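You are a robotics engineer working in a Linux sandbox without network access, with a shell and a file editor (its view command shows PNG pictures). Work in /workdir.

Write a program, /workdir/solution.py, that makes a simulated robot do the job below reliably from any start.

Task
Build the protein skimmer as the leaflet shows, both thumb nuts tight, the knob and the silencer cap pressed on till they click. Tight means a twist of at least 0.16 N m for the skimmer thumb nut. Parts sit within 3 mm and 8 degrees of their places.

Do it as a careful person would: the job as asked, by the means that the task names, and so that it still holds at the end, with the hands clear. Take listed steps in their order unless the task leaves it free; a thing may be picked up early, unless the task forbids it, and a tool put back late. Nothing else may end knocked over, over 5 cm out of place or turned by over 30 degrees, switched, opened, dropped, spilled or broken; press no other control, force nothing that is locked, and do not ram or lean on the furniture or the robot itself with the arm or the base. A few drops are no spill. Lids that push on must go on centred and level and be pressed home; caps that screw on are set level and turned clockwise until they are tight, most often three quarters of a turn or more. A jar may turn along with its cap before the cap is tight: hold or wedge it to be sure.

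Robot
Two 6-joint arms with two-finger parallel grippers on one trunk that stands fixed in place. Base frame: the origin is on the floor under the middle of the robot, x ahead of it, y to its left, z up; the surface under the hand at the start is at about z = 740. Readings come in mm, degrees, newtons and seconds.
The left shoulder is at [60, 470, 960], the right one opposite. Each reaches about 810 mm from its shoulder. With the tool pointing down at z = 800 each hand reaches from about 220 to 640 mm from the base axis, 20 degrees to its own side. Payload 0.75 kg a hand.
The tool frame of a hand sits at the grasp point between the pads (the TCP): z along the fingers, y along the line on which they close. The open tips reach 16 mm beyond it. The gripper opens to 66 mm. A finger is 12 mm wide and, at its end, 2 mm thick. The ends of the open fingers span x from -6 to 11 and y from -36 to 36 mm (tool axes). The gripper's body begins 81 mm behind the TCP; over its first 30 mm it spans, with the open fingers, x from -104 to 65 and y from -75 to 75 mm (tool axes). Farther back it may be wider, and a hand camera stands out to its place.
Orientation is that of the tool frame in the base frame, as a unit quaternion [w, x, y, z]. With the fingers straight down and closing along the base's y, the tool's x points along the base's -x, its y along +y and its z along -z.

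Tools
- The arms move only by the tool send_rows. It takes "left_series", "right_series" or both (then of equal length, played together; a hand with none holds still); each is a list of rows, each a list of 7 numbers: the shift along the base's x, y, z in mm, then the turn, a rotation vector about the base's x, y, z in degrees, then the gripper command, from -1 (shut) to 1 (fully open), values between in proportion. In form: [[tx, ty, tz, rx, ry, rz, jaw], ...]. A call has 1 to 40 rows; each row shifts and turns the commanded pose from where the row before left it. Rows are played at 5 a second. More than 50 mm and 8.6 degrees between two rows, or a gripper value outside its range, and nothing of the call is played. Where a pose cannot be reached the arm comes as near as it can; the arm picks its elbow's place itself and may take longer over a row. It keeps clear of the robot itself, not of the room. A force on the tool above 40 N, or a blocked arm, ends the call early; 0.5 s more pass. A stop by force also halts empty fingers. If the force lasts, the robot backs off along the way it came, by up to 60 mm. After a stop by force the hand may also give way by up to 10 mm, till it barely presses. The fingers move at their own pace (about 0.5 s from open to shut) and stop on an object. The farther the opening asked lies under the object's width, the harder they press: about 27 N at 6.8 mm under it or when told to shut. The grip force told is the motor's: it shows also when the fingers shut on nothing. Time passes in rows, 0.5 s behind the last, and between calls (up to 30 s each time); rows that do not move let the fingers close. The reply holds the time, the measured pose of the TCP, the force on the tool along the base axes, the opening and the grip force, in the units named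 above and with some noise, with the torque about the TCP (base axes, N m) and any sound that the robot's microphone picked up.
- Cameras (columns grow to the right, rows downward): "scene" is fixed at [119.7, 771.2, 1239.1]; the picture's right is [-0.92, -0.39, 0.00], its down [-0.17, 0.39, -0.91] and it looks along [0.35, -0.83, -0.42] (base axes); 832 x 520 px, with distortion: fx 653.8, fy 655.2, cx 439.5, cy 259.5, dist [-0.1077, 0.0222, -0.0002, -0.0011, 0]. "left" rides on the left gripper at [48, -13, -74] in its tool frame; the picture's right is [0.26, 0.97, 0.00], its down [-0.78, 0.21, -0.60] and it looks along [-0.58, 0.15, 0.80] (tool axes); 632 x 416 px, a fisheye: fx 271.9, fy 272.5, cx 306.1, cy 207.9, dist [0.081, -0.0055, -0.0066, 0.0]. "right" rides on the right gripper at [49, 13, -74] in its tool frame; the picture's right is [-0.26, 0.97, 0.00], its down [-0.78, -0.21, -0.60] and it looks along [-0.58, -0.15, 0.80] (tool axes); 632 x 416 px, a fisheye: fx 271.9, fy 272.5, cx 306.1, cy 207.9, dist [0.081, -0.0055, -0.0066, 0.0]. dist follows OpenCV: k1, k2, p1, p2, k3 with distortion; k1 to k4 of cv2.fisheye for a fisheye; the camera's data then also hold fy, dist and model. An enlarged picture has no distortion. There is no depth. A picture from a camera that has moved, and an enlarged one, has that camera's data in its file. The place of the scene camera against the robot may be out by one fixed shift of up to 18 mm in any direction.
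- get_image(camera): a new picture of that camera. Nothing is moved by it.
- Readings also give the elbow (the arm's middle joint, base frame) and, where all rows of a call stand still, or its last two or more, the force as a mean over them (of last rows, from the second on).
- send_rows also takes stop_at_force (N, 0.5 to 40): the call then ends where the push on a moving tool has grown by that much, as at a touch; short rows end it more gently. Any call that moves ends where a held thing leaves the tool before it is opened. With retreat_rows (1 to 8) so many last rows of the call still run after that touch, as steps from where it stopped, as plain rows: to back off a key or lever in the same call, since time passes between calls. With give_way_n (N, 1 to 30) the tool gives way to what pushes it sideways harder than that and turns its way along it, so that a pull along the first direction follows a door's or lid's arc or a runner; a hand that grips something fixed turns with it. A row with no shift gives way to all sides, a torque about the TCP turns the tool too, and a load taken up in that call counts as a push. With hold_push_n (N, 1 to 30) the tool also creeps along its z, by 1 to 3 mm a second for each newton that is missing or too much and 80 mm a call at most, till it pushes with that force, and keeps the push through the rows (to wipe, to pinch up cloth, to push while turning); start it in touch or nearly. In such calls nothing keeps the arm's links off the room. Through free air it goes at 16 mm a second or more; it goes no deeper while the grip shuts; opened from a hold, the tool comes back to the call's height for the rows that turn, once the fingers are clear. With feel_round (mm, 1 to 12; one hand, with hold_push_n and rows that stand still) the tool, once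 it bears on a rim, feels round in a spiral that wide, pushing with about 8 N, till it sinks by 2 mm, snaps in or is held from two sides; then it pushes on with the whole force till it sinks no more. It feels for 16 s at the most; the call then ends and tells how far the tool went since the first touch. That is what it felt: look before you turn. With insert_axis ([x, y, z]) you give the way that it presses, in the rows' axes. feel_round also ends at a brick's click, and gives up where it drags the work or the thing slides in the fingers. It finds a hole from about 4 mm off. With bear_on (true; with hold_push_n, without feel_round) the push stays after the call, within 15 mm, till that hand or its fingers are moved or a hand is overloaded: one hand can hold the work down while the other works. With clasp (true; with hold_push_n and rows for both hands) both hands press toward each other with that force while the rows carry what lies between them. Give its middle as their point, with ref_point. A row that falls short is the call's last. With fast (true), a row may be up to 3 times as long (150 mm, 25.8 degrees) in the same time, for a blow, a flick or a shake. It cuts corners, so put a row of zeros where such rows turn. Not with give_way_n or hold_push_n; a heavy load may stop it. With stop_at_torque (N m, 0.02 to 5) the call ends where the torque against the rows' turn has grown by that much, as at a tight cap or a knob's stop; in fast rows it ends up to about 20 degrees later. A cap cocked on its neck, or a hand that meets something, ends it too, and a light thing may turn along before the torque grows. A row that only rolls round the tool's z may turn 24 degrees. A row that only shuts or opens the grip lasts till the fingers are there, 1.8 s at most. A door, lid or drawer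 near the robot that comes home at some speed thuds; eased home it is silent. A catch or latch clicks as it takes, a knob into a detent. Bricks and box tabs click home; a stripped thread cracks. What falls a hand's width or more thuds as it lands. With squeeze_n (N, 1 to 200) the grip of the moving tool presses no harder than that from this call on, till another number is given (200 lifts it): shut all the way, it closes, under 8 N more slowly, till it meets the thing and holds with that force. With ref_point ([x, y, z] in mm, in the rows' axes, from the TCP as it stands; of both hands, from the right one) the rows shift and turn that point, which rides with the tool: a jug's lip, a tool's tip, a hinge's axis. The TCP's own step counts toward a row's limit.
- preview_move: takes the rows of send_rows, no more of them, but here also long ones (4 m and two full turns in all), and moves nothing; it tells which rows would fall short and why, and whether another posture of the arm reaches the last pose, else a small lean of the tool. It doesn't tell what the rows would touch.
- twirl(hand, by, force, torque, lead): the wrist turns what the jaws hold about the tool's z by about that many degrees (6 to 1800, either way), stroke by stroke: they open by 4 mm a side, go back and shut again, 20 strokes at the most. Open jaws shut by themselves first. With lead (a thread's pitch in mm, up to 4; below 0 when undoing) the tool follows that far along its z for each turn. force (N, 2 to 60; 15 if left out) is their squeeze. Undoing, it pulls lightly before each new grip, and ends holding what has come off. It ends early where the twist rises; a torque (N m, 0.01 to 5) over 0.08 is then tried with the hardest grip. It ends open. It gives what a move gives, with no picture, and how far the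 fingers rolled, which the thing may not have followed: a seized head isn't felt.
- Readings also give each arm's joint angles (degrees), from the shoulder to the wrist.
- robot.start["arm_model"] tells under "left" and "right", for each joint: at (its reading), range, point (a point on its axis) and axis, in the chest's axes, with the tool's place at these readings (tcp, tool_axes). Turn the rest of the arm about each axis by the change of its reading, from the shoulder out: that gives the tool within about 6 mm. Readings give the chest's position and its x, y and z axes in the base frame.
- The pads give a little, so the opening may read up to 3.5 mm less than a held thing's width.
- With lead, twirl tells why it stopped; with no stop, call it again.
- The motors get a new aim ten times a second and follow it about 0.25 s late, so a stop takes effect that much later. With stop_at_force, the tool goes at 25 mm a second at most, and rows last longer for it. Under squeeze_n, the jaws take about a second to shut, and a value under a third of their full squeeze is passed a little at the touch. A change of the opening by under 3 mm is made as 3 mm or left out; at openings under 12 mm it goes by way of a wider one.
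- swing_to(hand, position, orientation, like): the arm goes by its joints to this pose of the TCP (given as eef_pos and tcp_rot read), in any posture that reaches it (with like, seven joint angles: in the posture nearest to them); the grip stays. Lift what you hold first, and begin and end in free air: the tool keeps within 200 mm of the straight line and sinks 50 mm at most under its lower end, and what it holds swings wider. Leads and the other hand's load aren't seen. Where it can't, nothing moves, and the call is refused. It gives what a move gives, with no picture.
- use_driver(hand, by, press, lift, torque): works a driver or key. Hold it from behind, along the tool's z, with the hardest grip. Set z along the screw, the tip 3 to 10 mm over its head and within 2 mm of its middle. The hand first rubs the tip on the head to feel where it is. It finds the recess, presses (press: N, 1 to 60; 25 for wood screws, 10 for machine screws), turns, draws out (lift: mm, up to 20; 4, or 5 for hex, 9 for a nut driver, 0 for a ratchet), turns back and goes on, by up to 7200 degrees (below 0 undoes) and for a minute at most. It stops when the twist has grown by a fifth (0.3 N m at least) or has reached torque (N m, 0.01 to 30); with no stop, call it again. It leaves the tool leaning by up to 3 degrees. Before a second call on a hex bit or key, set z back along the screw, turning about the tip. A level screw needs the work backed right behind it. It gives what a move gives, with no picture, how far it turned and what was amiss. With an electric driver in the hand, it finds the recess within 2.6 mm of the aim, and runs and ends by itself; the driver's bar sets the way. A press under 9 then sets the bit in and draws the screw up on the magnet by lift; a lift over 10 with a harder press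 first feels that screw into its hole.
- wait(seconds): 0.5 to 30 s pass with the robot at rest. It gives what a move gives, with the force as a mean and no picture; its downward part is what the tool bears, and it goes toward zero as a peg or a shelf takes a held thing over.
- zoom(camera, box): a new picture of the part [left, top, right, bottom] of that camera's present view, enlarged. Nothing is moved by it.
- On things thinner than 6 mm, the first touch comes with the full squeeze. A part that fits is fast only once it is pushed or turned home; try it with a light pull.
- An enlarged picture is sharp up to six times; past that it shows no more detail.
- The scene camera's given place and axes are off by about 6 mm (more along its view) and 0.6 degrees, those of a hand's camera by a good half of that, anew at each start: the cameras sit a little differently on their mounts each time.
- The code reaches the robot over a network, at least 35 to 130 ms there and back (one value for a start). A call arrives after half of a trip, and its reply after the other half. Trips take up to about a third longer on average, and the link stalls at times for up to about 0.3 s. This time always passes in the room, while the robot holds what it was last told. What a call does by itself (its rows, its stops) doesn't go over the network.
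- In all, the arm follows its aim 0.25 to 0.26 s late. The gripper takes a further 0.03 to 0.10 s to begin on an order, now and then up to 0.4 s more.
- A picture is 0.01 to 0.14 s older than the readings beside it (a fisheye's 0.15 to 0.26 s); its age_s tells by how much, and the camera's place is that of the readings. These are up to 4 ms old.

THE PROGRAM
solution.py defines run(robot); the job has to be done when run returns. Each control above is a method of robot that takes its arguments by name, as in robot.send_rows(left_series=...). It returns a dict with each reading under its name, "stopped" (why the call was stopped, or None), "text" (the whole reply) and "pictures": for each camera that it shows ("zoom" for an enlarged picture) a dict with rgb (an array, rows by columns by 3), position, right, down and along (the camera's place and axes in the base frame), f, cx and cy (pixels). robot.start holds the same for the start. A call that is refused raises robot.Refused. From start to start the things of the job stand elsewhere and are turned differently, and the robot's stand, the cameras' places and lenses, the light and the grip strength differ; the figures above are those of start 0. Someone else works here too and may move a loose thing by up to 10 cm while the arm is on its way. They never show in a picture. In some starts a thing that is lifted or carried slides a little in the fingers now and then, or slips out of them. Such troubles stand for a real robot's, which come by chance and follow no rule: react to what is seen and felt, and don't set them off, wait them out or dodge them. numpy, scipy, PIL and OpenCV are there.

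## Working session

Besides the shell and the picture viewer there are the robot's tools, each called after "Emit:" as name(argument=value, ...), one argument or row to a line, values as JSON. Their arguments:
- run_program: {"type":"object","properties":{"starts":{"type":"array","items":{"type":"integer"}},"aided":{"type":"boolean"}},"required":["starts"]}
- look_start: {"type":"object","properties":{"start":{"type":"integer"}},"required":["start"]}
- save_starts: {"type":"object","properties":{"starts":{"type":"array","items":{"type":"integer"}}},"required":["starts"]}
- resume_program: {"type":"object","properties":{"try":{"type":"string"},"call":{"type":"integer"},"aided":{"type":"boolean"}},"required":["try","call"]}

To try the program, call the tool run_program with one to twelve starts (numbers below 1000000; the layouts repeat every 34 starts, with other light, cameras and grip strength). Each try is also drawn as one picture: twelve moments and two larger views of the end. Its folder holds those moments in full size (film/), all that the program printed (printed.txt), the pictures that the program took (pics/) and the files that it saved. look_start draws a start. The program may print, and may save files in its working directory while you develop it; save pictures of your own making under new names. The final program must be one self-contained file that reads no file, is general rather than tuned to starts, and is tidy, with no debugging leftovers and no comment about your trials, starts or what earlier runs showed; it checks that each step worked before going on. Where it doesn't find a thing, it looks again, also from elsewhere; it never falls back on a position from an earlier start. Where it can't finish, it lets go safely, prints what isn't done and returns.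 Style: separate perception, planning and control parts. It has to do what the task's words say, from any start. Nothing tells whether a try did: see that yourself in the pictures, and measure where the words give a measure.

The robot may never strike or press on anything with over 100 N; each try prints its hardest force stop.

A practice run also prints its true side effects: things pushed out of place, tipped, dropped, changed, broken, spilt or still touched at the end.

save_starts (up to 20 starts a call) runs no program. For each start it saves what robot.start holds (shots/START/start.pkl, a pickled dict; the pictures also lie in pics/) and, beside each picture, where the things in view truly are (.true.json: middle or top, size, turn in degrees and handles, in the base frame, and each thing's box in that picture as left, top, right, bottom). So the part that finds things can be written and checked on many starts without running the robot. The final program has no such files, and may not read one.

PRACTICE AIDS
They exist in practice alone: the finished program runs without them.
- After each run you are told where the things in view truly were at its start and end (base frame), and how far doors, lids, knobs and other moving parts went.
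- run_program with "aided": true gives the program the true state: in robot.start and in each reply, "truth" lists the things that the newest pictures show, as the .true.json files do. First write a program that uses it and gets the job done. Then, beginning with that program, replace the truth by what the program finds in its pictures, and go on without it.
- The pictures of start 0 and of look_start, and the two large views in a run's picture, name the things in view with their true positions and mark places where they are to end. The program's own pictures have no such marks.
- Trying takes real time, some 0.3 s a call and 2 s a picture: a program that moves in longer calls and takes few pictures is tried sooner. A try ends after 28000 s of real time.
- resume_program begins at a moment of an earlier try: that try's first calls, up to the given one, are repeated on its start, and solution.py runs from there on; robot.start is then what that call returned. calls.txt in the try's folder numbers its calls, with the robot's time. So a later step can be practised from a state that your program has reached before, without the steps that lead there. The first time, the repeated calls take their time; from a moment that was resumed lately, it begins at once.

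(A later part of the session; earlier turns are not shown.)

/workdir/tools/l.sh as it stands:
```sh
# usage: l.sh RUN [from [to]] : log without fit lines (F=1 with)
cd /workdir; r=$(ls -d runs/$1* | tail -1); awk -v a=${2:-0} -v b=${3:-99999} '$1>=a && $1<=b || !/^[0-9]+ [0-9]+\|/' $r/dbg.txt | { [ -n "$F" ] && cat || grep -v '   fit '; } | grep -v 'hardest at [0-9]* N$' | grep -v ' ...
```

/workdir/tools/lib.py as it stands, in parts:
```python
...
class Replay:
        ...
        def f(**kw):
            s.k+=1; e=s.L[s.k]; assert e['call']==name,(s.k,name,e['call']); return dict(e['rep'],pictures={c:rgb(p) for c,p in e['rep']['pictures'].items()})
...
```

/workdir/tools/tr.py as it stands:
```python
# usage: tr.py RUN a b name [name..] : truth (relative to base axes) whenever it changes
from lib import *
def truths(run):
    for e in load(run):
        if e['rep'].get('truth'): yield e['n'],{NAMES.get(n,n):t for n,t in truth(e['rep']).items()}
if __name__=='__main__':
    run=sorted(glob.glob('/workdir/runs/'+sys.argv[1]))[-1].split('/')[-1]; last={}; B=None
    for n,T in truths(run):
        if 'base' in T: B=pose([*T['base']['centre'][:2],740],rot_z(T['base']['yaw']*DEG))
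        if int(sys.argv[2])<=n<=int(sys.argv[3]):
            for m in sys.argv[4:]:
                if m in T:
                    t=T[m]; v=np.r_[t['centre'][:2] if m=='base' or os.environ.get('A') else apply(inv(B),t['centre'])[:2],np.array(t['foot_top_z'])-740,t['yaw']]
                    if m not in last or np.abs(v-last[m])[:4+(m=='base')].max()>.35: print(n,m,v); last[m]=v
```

View /tmp/m.png

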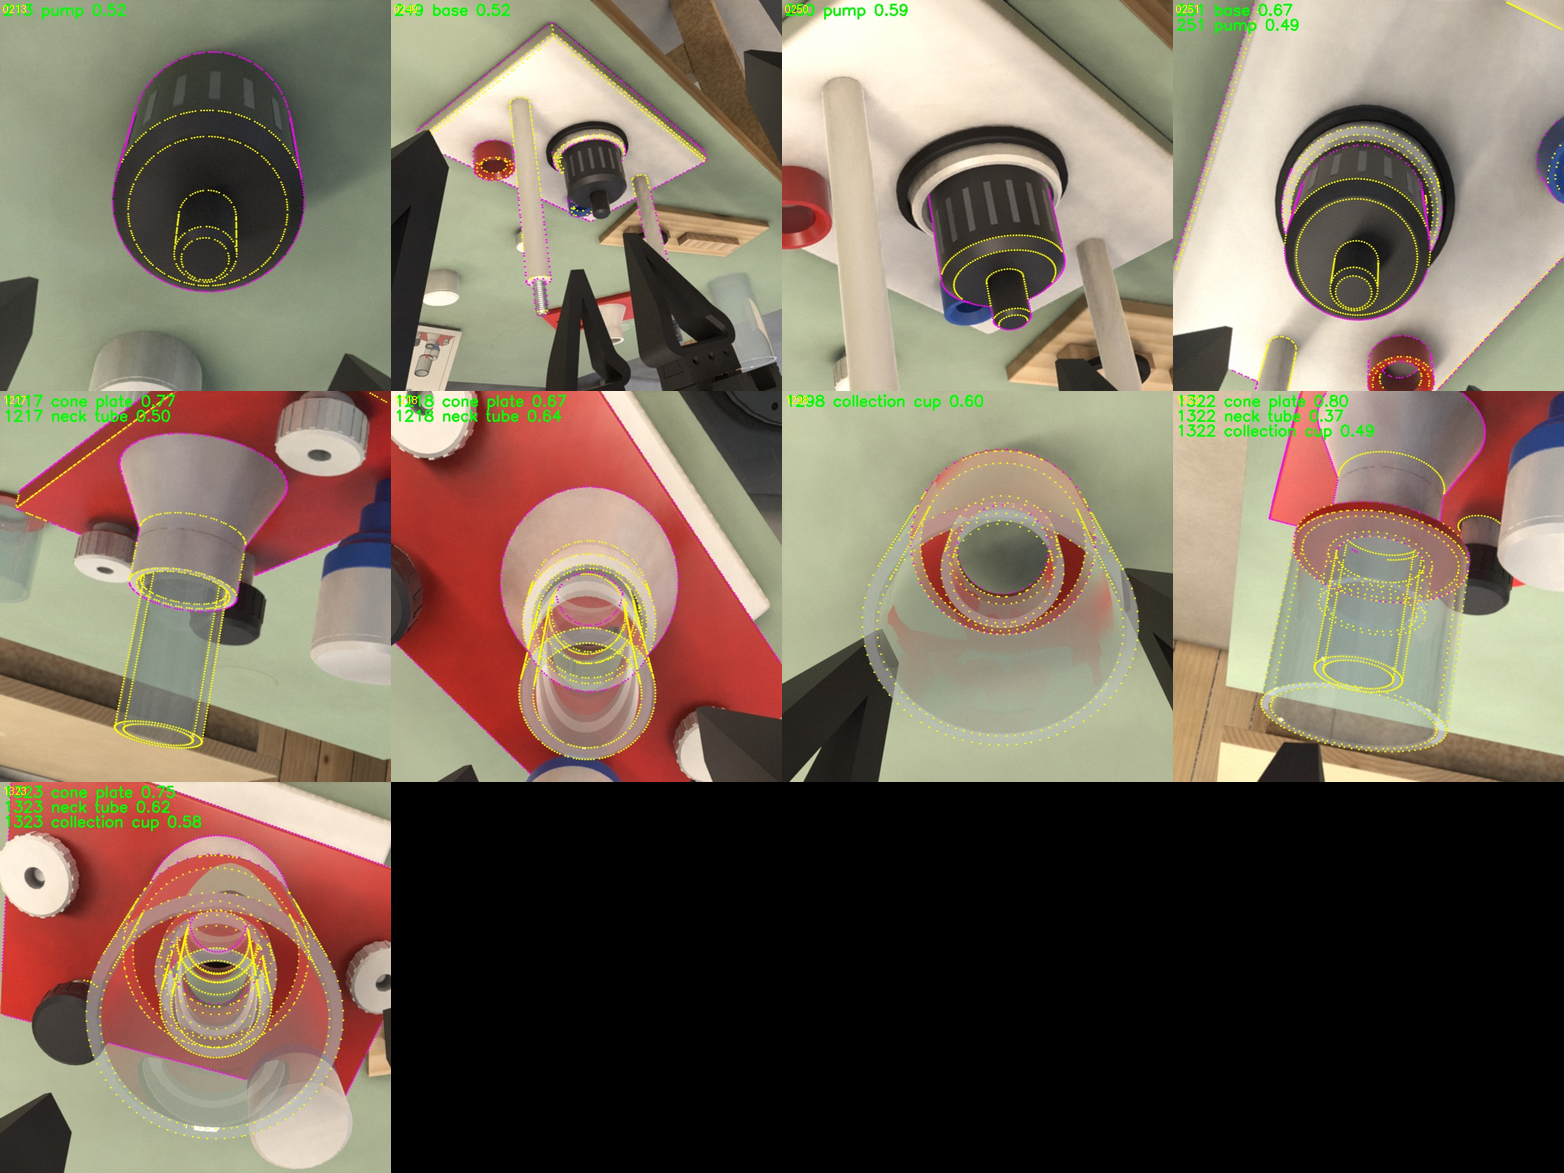

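```bash
cd /workdir; sh tools/l.sh 027_start0 186 209; sh tools/l.sh 027_start5 190 235 | head -40; sh tools/l.sh 027_start0 1258 1285
```

```text
186 259| push large seal right lean -28
199 276| sink 0.0 [-0.7 0.24 9.18] [ -9.4 -10.2 8.2]
200 277| sink 5.0 [-0.48 0.04 7.46] [0.1 0.7 8.4]
201 278| sink 5.0 [ 0.14 -0.3 4.66] [ 2.1 4. 10.4]
202 280| sink 5.0 [0.04 0.16 4.07] [-10.4 -10.8 13.1]
203 281| sink 10.0 [ 0.06 -0.08 1.13] [ 4. 8.1 13.5]
209 284| PUSHED large seal [0.54 0.55 0.36] tilt 0.2 False
209 284| CHECKPOINT 1 pump
209 284| pick pump left lean 10 cost 1.1
190 268| pushed 1 [ 0.06 -0.85 9.17] [-5.3 9.9 2.3]
194 269| measured [0.53 0.21 9.29] tilt 0.2 F [-4.9 9.3 2.2]
200 274| FITTED large seal [0.41 0.11 9.37] tilt 0.2 False
200 274| push large seal left lean 28
211 287| sink 0.0 [ 0.54 -0. 9.35] [-2.5 5.1 5.8]
212 289| sink 5.0 [0.59 0.4 8.08] [0.7 4.5 7.4]
213 290| sink 5.0 [0.26 0.51 5.08] [1.7 0.7 9.6]
214 291| sink 5.0 [0.24 0.28 3.39] [0. 2.6 9.4]
215 292| sink 10.0 [0.16 0.42 2.46] [ 1.9 2.8 13.6]
216 293| sink 15.0 [0.03 1.02 1.57] [ 5.8 -1. 18.5]
222 297| PUSHED large seal [0.28 0.45 2.11] tilt 3.5 False
222 297| push large seal left lean 28
233 310| sink 0.0 [ 1.18 -0.36 2.39] [-2.6 4.6 5. ]
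234 311| sink 0.0 [ 1.24 -0.06 1.3 ] [ 1.7 -8.7 4. ]
235 312| sink 5.0 [1.09 0.48 1.09] [ 3.8 -5.4 5.3]
1258 1788| FITTED small seal [-0.14 0.16 48.55] tilt 0.9 False
1258 1788| push small seal right lean 0
1268 1806| sink 0.0 [ 0.32 0.31 48. ] [ 3.4 5.1 12.5]
1269 1808| sink 5.0 [ 0.24 0.23 47.87] [-1. -0.5 9.4]
1270 1809| sink 10.0 [ 0.65 0.4 45.89] [-2.4 -3.1 9.5]
1271 1810| sink 10.0 [ 0.46 0.25 40.5 ] [ 3.1 4.4 14.1]
1272 1812| sink 10.0 [ 0.43 -0.04 35.59] [ 1.8 2.7 14.4]
1273 1813| sink 10.0 [ 0.15 0.12 31.39] [ 2. 3. 15.]
1274 1814| sink 10.0 [ 0.36 0.29 26.78] [ 0. 2.8 14.9]
1275 1815| sink 10.0 [ 0.46 0.03 22.27] [ 1.2 3.7 14.5]
1276 1816| sink 10.0 [ 0.35 0.43 18.29] [ 0.6 1.4 13.7]
1277 1818| sink 10.0 [ 0.51 0.34 13.38] [ 2.2 4.1 14. ]
1278 1819| sink 10.0 [0.45 0.56 9.05] [ 1. 2.5 13.2]
1279 1820| sink 10.0 [0.58 0.35 4.18] [ 0.6 3.1 14.9]
1280 1821| sink 10.0 [0.46 0.51 0.26] [ 0.8 2.3 16.4]
1285 1826| PUSHED small seal [ 0.17 0.33 -0.39] tilt 0.1 False
1285 1826| CHECKPOINT 15 collection cup
1285 1826| pick collection cup right lean 0 cost 0.0
```

```bash
cd /workdir; sh tools/l.sh 027_start5 827 1010 | head -120
```

```text
827 1150| CHECKPOINT 7 air pipe
827 1150| pick air pipe right lean 28 cost 1.3
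833 1162| at [ 0.26 -0.36 -0.51 -0.27 0.11 0.07]
834 1163| width 8.8
843 1172| measured [ -1.31 -1.66 139.94] tilt 0.2 F [ 7.7 15. 3.5]
845 1176| aligned [0. 0.] [ 0.56 1.12 125.65]
846 1177| landed [ -1.17 -0.2 121.27] [3.1 4.9 3.5]
847 1179| pushed 1 [ 0.2 -1.19 119.16] [-1.1 -3.5 -1.5]
851 1180| measured [ -0.08 0.79 118.56] tilt 0.6 F [-1.7 -2.7 -1.3]
852 1182| sink 0.0 [-0.38 0.78 85.37] [ -6.7 -12.7 -3.8]
853 1183| sink 0.0 [-0.46 0.36 78.06] [ 7.9 15.7 3.1]
854 1185| sink 0.0 [-1.19 0.3 68.05] [2.8 5.2 2.8]
855 1186| sink 0.0 [-0.62 0.54 57.78] [-0.2 2.7 3.6]
856 1188| sink 0.0 [-0.55 0.46 48.65] [0.6 1.4 3.6]
857 1189| sink 0.0 [-0.56 0.13 38.87] [1.4 3.2 4.2]
858 1190| sink 0.0 [-0.13 0.57 29.25] [1.3 0.7 2.9]
859 1192| sink 0.0 [-0.2 0.47 19.45] [1. 2.4 3.9]
860 1193| sink 0.0 [0.13 0.62 9.46] [2. 2.2 3.4]
861 1194| sink 0.0 [-0.39 0.68 0.56] [0.8 2.6 3.1]
865 1196| measured [-0.59 1.64 26.89] tilt 0.6 F [-0.4 -1.4 3.1]
869 1201| aligned [0. 0.] [-1.28 -0.07 16.29]
870 1202| landed [-1.1 -0.35 12.27] [2.3 4.2 3.4]
871 1203| pushed 1 [-1.76 0.17 11.27] [-1.5 -1.2 4.9]
875 1204| measured [-0.35 0.62 11.27] tilt 0.1 F [-0.3 -1.4 5. ]
876 1207| sink 0.0 [-0.28 2.88 11.57] [0.4 1. 8.5]
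877 1208| sink 5.0 [-1.32 0.65 11.47] [ 6.6 14.4 6.1]
878 1209| sink 10.0 [-1.32 0.8 11. ] [ 0.5 2.9 11.3]
879 1210| sink 15.0 [-1.8 0.38 10.33] [ 6.9 11.9 15. ]
880 1212| sink 20.0 [-1.91 0.51 9.33] [ 1.2 2.6 16.9]
881 1213| sink 20.0 [-1.79 0.29 8.84] [ 2.9 6.8 21.7]
888 1218| FITTED air pipe [-0.66 -0.25 8.63] tilt 0.4 False
888 1218| push air pipe left lean 0
902 1239| sink 0.0 [0.75 0.17 7.77] [ 2.9 -3.2 10.1]
903 1240| sink 0.0 [1.59 0.5 7.66] [ 0.5 0.2 12.9]
904 1241| sink 5.0 [1.72 0.37 7.69] [-5.8 9.6 6.6]
905 1242| sink 10.0 [1.68 0.32 7.64] [-2.6 4.9 13.8]
906 1244| sink 15.0 [0.38 0.28 5.07] [ 2.3 -1.5 18.9]
907 1245| sink 15.0 [0.96 0.2 1.87] [ 3.1 -2.9 20. ]
908 1246| sink 15.0 [0.95 0.19 1.58] [ 3.2 -3.6 21.4]
914 1249| PUSHED air pipe [-0.43 -0.12 3.25] tilt 0.2 False
914 1249| push air pipe left lean 0
924 1260| sink 0.0 [0.95 0.44 1.61] [ 3.9 -5.5 9.8]
925 1261| sink 0.0 [0.99 0.4 1.61] [-5.7 8.4 1.4]
926 1262| sink 5.0 [1. 0.43 1.59] [ 0.4 0.9 10.1]
927 1264| sink 10.0 [1.11 0.38 1.53] [-4.8 8.4 12.4]
928 1265| sink 15.0 [0.28 1.13 1.65] [ 5.8 -6.8 13.9]
934 1268| PUSHED air pipe [-3.44 0.45 2.58] tilt 0.6 False
934 1268| pick air pipe left lean 10 cost 0.2
942 1277| at [ 0.29 0.13 0.46 -0.08 -0.14 0.29]
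943 1278| width 8.4
946 1281| TROUBLE the air pipe is not seen in the fingers
966 1313| GAVE UP the skimmer is not found
```

```bash
cd /workdir; python3 tools/tr.py 027_start0 895 930 'air pipe' | tail -12; sh tools/l.sh 027_start0 890 925; sh tools/l.sh 027_start0 1050 1081;  sh tools/l.sh 027_start0 1350 1377;  python3 tools/tr.py 027_start0 1350 1380 'cup lid' | tail
```

```text
895 air pipe [-44.27  35.48  17.   162.   -78.  ]
896 air pipe [-44.27  35.48  13.   158.   -79.  ]
915 air pipe [-44.3   36.48  13.   158.   -79.  ]
916 air pipe [-44.27  35.48  13.   158.   -79.  ]
918 air pipe [-44.3   36.48  13.   158.   -79.  ]
919 air pipe [-44.27  35.48  12.   157.   -79.  ]
891 1355| measured [ 0.49 -0.34 10.55] tilt 0.2 F [0.5 0.9 3.6]
892 1357| sink 0.0 [ 0.5 0.85 10.25] [2.3 2.1 9.8]
893 1358| sink 5.0 [ 0.01 0.65 10.12] [ 1.2 0.7 10.4]
894 1360| sink 10.0 [-0.97 -1.06 6.92] [ 3.9 5.5 14. ]
895 1361| sink 10.0 [-0.75 -1. 4.96] [ 2.7 3.3 16.3]
896 1362| sink 15.0 [-1.04 -1.69 1.15] [ 4.2 5.4 17.5]
903 1367| FITTED air pipe [-0.65 -0.47 2.54] tilt 1.0 False
903 1367| push air pipe right lean 0
915 1382| sink 0.0 [0.83 0.74 1.72] [6.4 9.9 9.8]
916 1383| sink 0.0 [0.24 0.77 1.68] [ 8. 10.1 9.4]
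917 1384| sink 5.0 [0.1 0.31 1.68] [-4.9 -7. 6.9]
918 1385| sink 10.0 [1.08 0.83 1.42] [ 0.4 -1.8 12.7]
919 1386| sink 15.0 [0.04 0.26 0.58] [ 6.5 9.7 17.3]
925 1390| PUSHED air pipe [-0.15 -0.21 1.54] tilt 0.8 False
925 1390| CHECKPOINT 8 outlet pipe
925 1390| pick outlet pipe right lean 20 cost 0.8
1050 1534| measured [-0.22 0.05 8.81] tilt 0.4 F [-0.9 0.2 2.1]
1051 1536| sink 0.0 [-0.48 -0.91 1.67] [0.8 0. 3.4]
1052 1538| sink 0.0 [0.99 0.75 1.64] [-1.2 -2.2 4.7]
1053 1539| sink 5.0 [ 0.97 -1.01 1.35] [ 0.5 -1.5 8.3]
1054 1540| sink 10.0 [ 0.65 -1.16 1.23] [-0.7 -2. 12.3]
1060 1545| FITTED knob [ 0.45 -1.59 1.16] tilt 1.2 False
1060 1545| push knob right lean 0
1071 1558| sink 0.0 [0.41 0.35 1.22] [1.8 0.7 7.8]
1072 1560| sink 0.0 [0.55 0.61 1.22] [-1.3 -2.9 3.1]
1073 1561| sink 5.0 [0.53 0.92 1.19] [0.7 0.9 9.6]
1074 1562| sink 10.0 [0.59 1.07 1.03] [-3.2 -1.9 12.2]
1075 1564| sink 15.0 [0.51 1.06 0.81] [-0.5 0.9 18.6]
1076 1565| sink 20.0 [-0.3 0.78 -0.01] [ 2.4 3.8 22.9]
1081 1568| PUSHED knob [ 0.4 0.53 -0.11] tilt 0.6 True
1081 1568| CHECKPOINT 11 foam
1081 1568| pick foam right lean 0 cost 1.0
1351 1911| measured [ 0.71 -0.94 3.09] tilt 0.3 F [2.1 1.7 6.1]
1352 1915| sink 0.0 [ 0.69 -0.57 3.09] [5.2 6.3 7.6]
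1353 1916| sink 5.0 [ 0.7 -0.47 2.82] [-2.7 -5.9 8.5]
1354 1917| sink 10.0 [ 0.41 -0.23 1.13] [-4.3 -7. 8.3]
1360 1922| FITTED cup lid [ 0.32 -0.53 1.31] tilt 0.4 False
1360 1922| push cup lid right lean 0
1369 1933| sink 0.0 [-0.62 -0.53 1.6 ] [-3.9 -4.3 1.4]
1370 1934| sink 0.0 [-0.29 -0.15 1.51] [-6.4 -8.3 2.2]
1371 1936| sink 5.0 [-0.33 -0.23 1.29] [ 0.7 -1. 8.4]
1372 1937| sink 10.0 [-0.24 0.34 -0.02] [-0.4 -1.2 14.8]
1377 1940| PUSHED cup lid [ 0.19 -0.14 -0.43] tilt 0.2 False
1377 1940| CHECKPOINT end
1377 1940| ALL DONE
1350 cup lid [  0.28  -8.   240.   266.   147.  ]
1352 cup lid [  0.28  -8.   239.   266.   147.  ]
1354 cup lid [  0.31  -8.99 237.   264.   146.  ]
1369 cup lid [  1.31  -8.96 238.   264.   146.  ]
1370 cup lid [  0.31  -8.99 237.   264.   146.  ]
1372 cup lid [  0.31  -8.99 236.   262.   146.  ]
```

```bash
cd /workdir; for r in 027_start0 027_start5; do grep -E 'sink|FITTED|PUSHED' runs/$r/dbg.txt | python3 -c "
import sys,re
cur=[]
for l in sys.stdin:
    if 'sink' in l:
        v=[float(x) for x in re.findall(r'-?\d+\.?\d*',l.split('sink')[1])]
        if v[3]<13: cur.append('%d:%.1f(%d)'%(v[0],v[3],v[6]))
    else: print(l.split('|')[0].split()[0],' '.join(l.split('|')[1].split()),'<=',' '.join(cur[-8:])); cur=[]
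"; done; cat tools/tr.py
```

```text
154 FITTED large seal [-0.62 1.22 9.36] tilt 0.3 False <= 
209 PUSHED large seal [0.54 0.55 0.36] tilt 0.2 False <= 15:5.7(17) 20:5.5(26) 25:5.6(31) 0:9.2(8) 5:7.5(8) 5:4.7(10) 5:4.1(13) 10:1.1(13)
251 FITTED pump [-1.09 0.42 0.39] tilt 0.5 False <= 0:-0.4(4) 0:-0.4(3) 5:-0.2(0) 10:-0.5(13)
291 FITTED bubble plate [-0.05 -0.26 0.59] tilt 0.8 False <= 0:3.2(-3) 0:1.8(3) 5:0.5(5) 5:0.5(3) 10:0.3(8)
340 FITTED body tube [ 0.44 -0.59 -0.01] tilt 0.1 False <= 0:5.1(2) 0:-1.5(2) 0:-0.0(4) 5:-0.0(2) 10:-0.2(13)
401 FITTED cone plate [-0.12 -0.42 0.18] tilt 0.6 False <= 0:4.4(-3) 0:1.4(1) 0:0.0(0) 5:-0.3(6) 10:-0.5(10)
455 FITTED first nut [-0.34 0.42 6.4 ] tilt 0.1 False <= 
707 FITTED second nut [-0.11 0.36 6.29] tilt 0.3 False <= 
903 FITTED air pipe [-0.65 -0.47 2.54] tilt 1.0 False <= 0:5.7(2) 0:-2.5(2) 0:10.2(9) 5:10.1(10) 10:6.9(14) 10:5.0(16) 15:1.1(17)
925 PUSHED air pipe [-0.15 -0.21 1.54] tilt 0.8 False <= 0:1.7(9) 0:1.7(9) 5:1.7(6) 10:1.4(12) 15:0.6(17)
994 FITTED outlet pipe [ 0.35 -0.53 1.2 ] tilt 0.1 False <= 0:12.9(2) 0:0.9(3) 0:8.7(11) 5:8.8(5) 10:7.0(12) 10:3.3(13) 10:0.8(15)
1026 FITTED silencer [-0.64 -0.98 -2.24] tilt 0.3 False <= 0:5.2(6) 5:0.5(2) 5:0.4(1) 10:-2.7(10)
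1060 FITTED knob [ 0.45 -1.59 1.16] tilt 1.2 False <= 0:1.7(3) 0:1.6(4) 5:1.4(8) 10:1.2(12)
1081 PUSHED knob [ 0.4 0.53 -0.11] tilt 0.6 True <= 0:1.2(7) 0:1.2(3) 5:1.2(9) 10:1.0(12) 15:0.8(18) 20:-0.0(22)
1120 FITTED foam [-0.38 -0.57 0.18] tilt 0.5 False <= 0:8.1(1) 0:1.4(2) 0:1.2(0) 5:0.8(2)
1178 FITTED silencer cap [-0.01 -0.04 -2.42] tilt 0.2 True <= 0:1.4(0) 0:1.0(3) 5:0.9(7) 10:-0.6(10)
1218 FITTED neck tube [ 0.32 -0.75 0.17] tilt 0.5 False <= 0:0.9(2) 0:-0.0(3) 5:-0.1(5) 10:-0.2(14)
1258 FITTED small seal [-0.14 0.16 48.55] tilt 0.9 False <= 
1285 PUSHED small seal [ 0.17 0.33 -0.39] tilt 0.1 False <= 10:9.1(13) 10:4.2(14) 10:0.3(16)
1323 FITTED collection cup [ 0.32 -0.43 0.17] tilt 0.4 False <= 0:11.6(1) 0:0.6(2) 0:0.3(3) 5:0.2(10) 10:0.1(12)
1360 FITTED cup lid [ 0.32 -0.53 1.31] tilt 0.4 False <= 0:3.1(7) 5:2.8(8) 10:1.1(8)
1377 PUSHED cup lid [ 0.19 -0.14 -0.43] tilt 0.2 False <= 0:1.6(1) 0:1.5(2) 5:1.3(8) 10:-0.0(14)
200 FITTED large seal [0.41 0.11 9.37] tilt 0.2 False <= 
222 PUSHED large seal [0.28 0.45 2.11] tilt 3.5 False <= 0:9.3(5) 5:8.1(7) 5:5.1(9) 5:3.4(9) 10:2.5(13) 15:1.6(18)
242 PUSHED large seal [0.34 0.42 0.74] tilt 1.1 False <= 0:2.4(5) 0:1.3(4) 5:1.1(5) 10:0.6(12)
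288 FITTED pump [ 0.53 -0.08 0.05] tilt 0.2 False <= 0:0.8(2) 0:0.8(4) 5:0.7(8) 10:0.7(11)
330 FITTED bubble plate [0.68 0.03 0.96] tilt 0.4 False <= 0:3.4(3) 0:1.5(4) 0:1.4(3) 5:1.3(10) 10:1.2(12)
420 FITTED body tube [ 0.08 -0.29 0.23] tilt 0.1 False <= 0:6.2(2) 0:-1.3(2) 0:1.0(2) 0:0.9(4) 5:0.7(5) 10:0.6(15)
522 FITTED cone plate [-0.67 -1. 0.35] tilt 0.5 False <= 0:5.2(1) 0:0.5(8) 0:0.6(1) 5:0.4(7) 10:0.5(11)
552 FITTED first nut [-0.12 0.38 5.66] tilt 0.3 False <= 
701 FITTED second nut [-0.28 -0.45 6.27] tilt 0.1 False <= 
888 FITTED air pipe [-0.66 -0.25 8.63] tilt 0.4 False <= 0:9.5(3) 0:0.6(3) 0:11.6(8) 5:11.5(6) 10:11.0(11) 15:10.3(15) 20:9.3(16) 20:8.8(21)
914 PUSHED air pipe [-0.43 -0.12 3.25] tilt 0.2 False <= 0:7.8(10) 0:7.7(12) 5:7.7(6) 10:7.6(13) 15:5.1(18) 15:1.9(20) 15:1.6(21)
934 PUSHED air pipe [-3.44 0.45 2.58] tilt 0.6 False <= 0:1.6(9) 0:1.6(1) 5:1.6(10) 10:1.5(12) 15:1.6(13)
# usage: tr.py RUN a b name [name..] : truth (relative to base axes) whenever it changes
from lib import *
def truths(run):
    for e in load(run):
        if e['rep'].get('truth'): yield e['n'],{NAMES.get(n,n):t for n,t in truth(e['rep']).items()}
if __name__=='__main__':
    run=sorted(glob.glob('/workdir/runs/'+sys.argv[1]))[-1].split('/')[-1]; last={}; B=None
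    for n,T in truths(run):
        if 'base' in T: B=pose([*T['base']['centre'][:2],740],rot_z(T['base']['yaw']*DEG))
        if int(sys.argv[2])<=n<=int(sys.argv[3]):
            for m in sys.argv[4:]:
                if m in T:
                    t=T[m]; v=np.r_[t['centre'][:2] if m=='base' or os.environ.get('A') else apply(inv(B),t['centre'])[:2],np.array(t['foot_top_z'])-740,t['yaw']]
                    if m not in last or np.abs(v-last[m])[:4+(m=='base')].max()>.35: print(n,m,v); last[m]=v
```

```bash
cd /workdir; ls runs/027_start0; cat runs/027_start0/printed.txt | tail -5; ls runs/027_start0/*.txt runs/027_start0/*.json 2>/dev/null
```

```text
calls.txt
ck_1026.pkl
ck_1081.pkl
ck_1120.pkl
ck_1178.pkl
ck_1218.pkl
ck_125.pkl
ck_1285.pkl
ck_1323.pkl
ck_1377.pkl
ck_209.pkl
ck_251.pkl
ck_291.pkl
ck_340.pkl
ck_401.pkl
ck_676.pkl
ck_836.pkl
ck_85.pkl
ck_925.pkl
ck_994.pkl
dbg.txt
film
film.png
fits
fits.pkl
log.pkl
pics
printed.txt
solution.py
the right hand met something; looking again
the right hand met something; looking again
the right hand met something; looking again
the left arm finds no free way back; looking again
the silencer cap is not seen in the fingers; looking again
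runs/027_start0/calls.txt
runs/027_start0/dbg.txt
runs/027_start0/printed.txt
```

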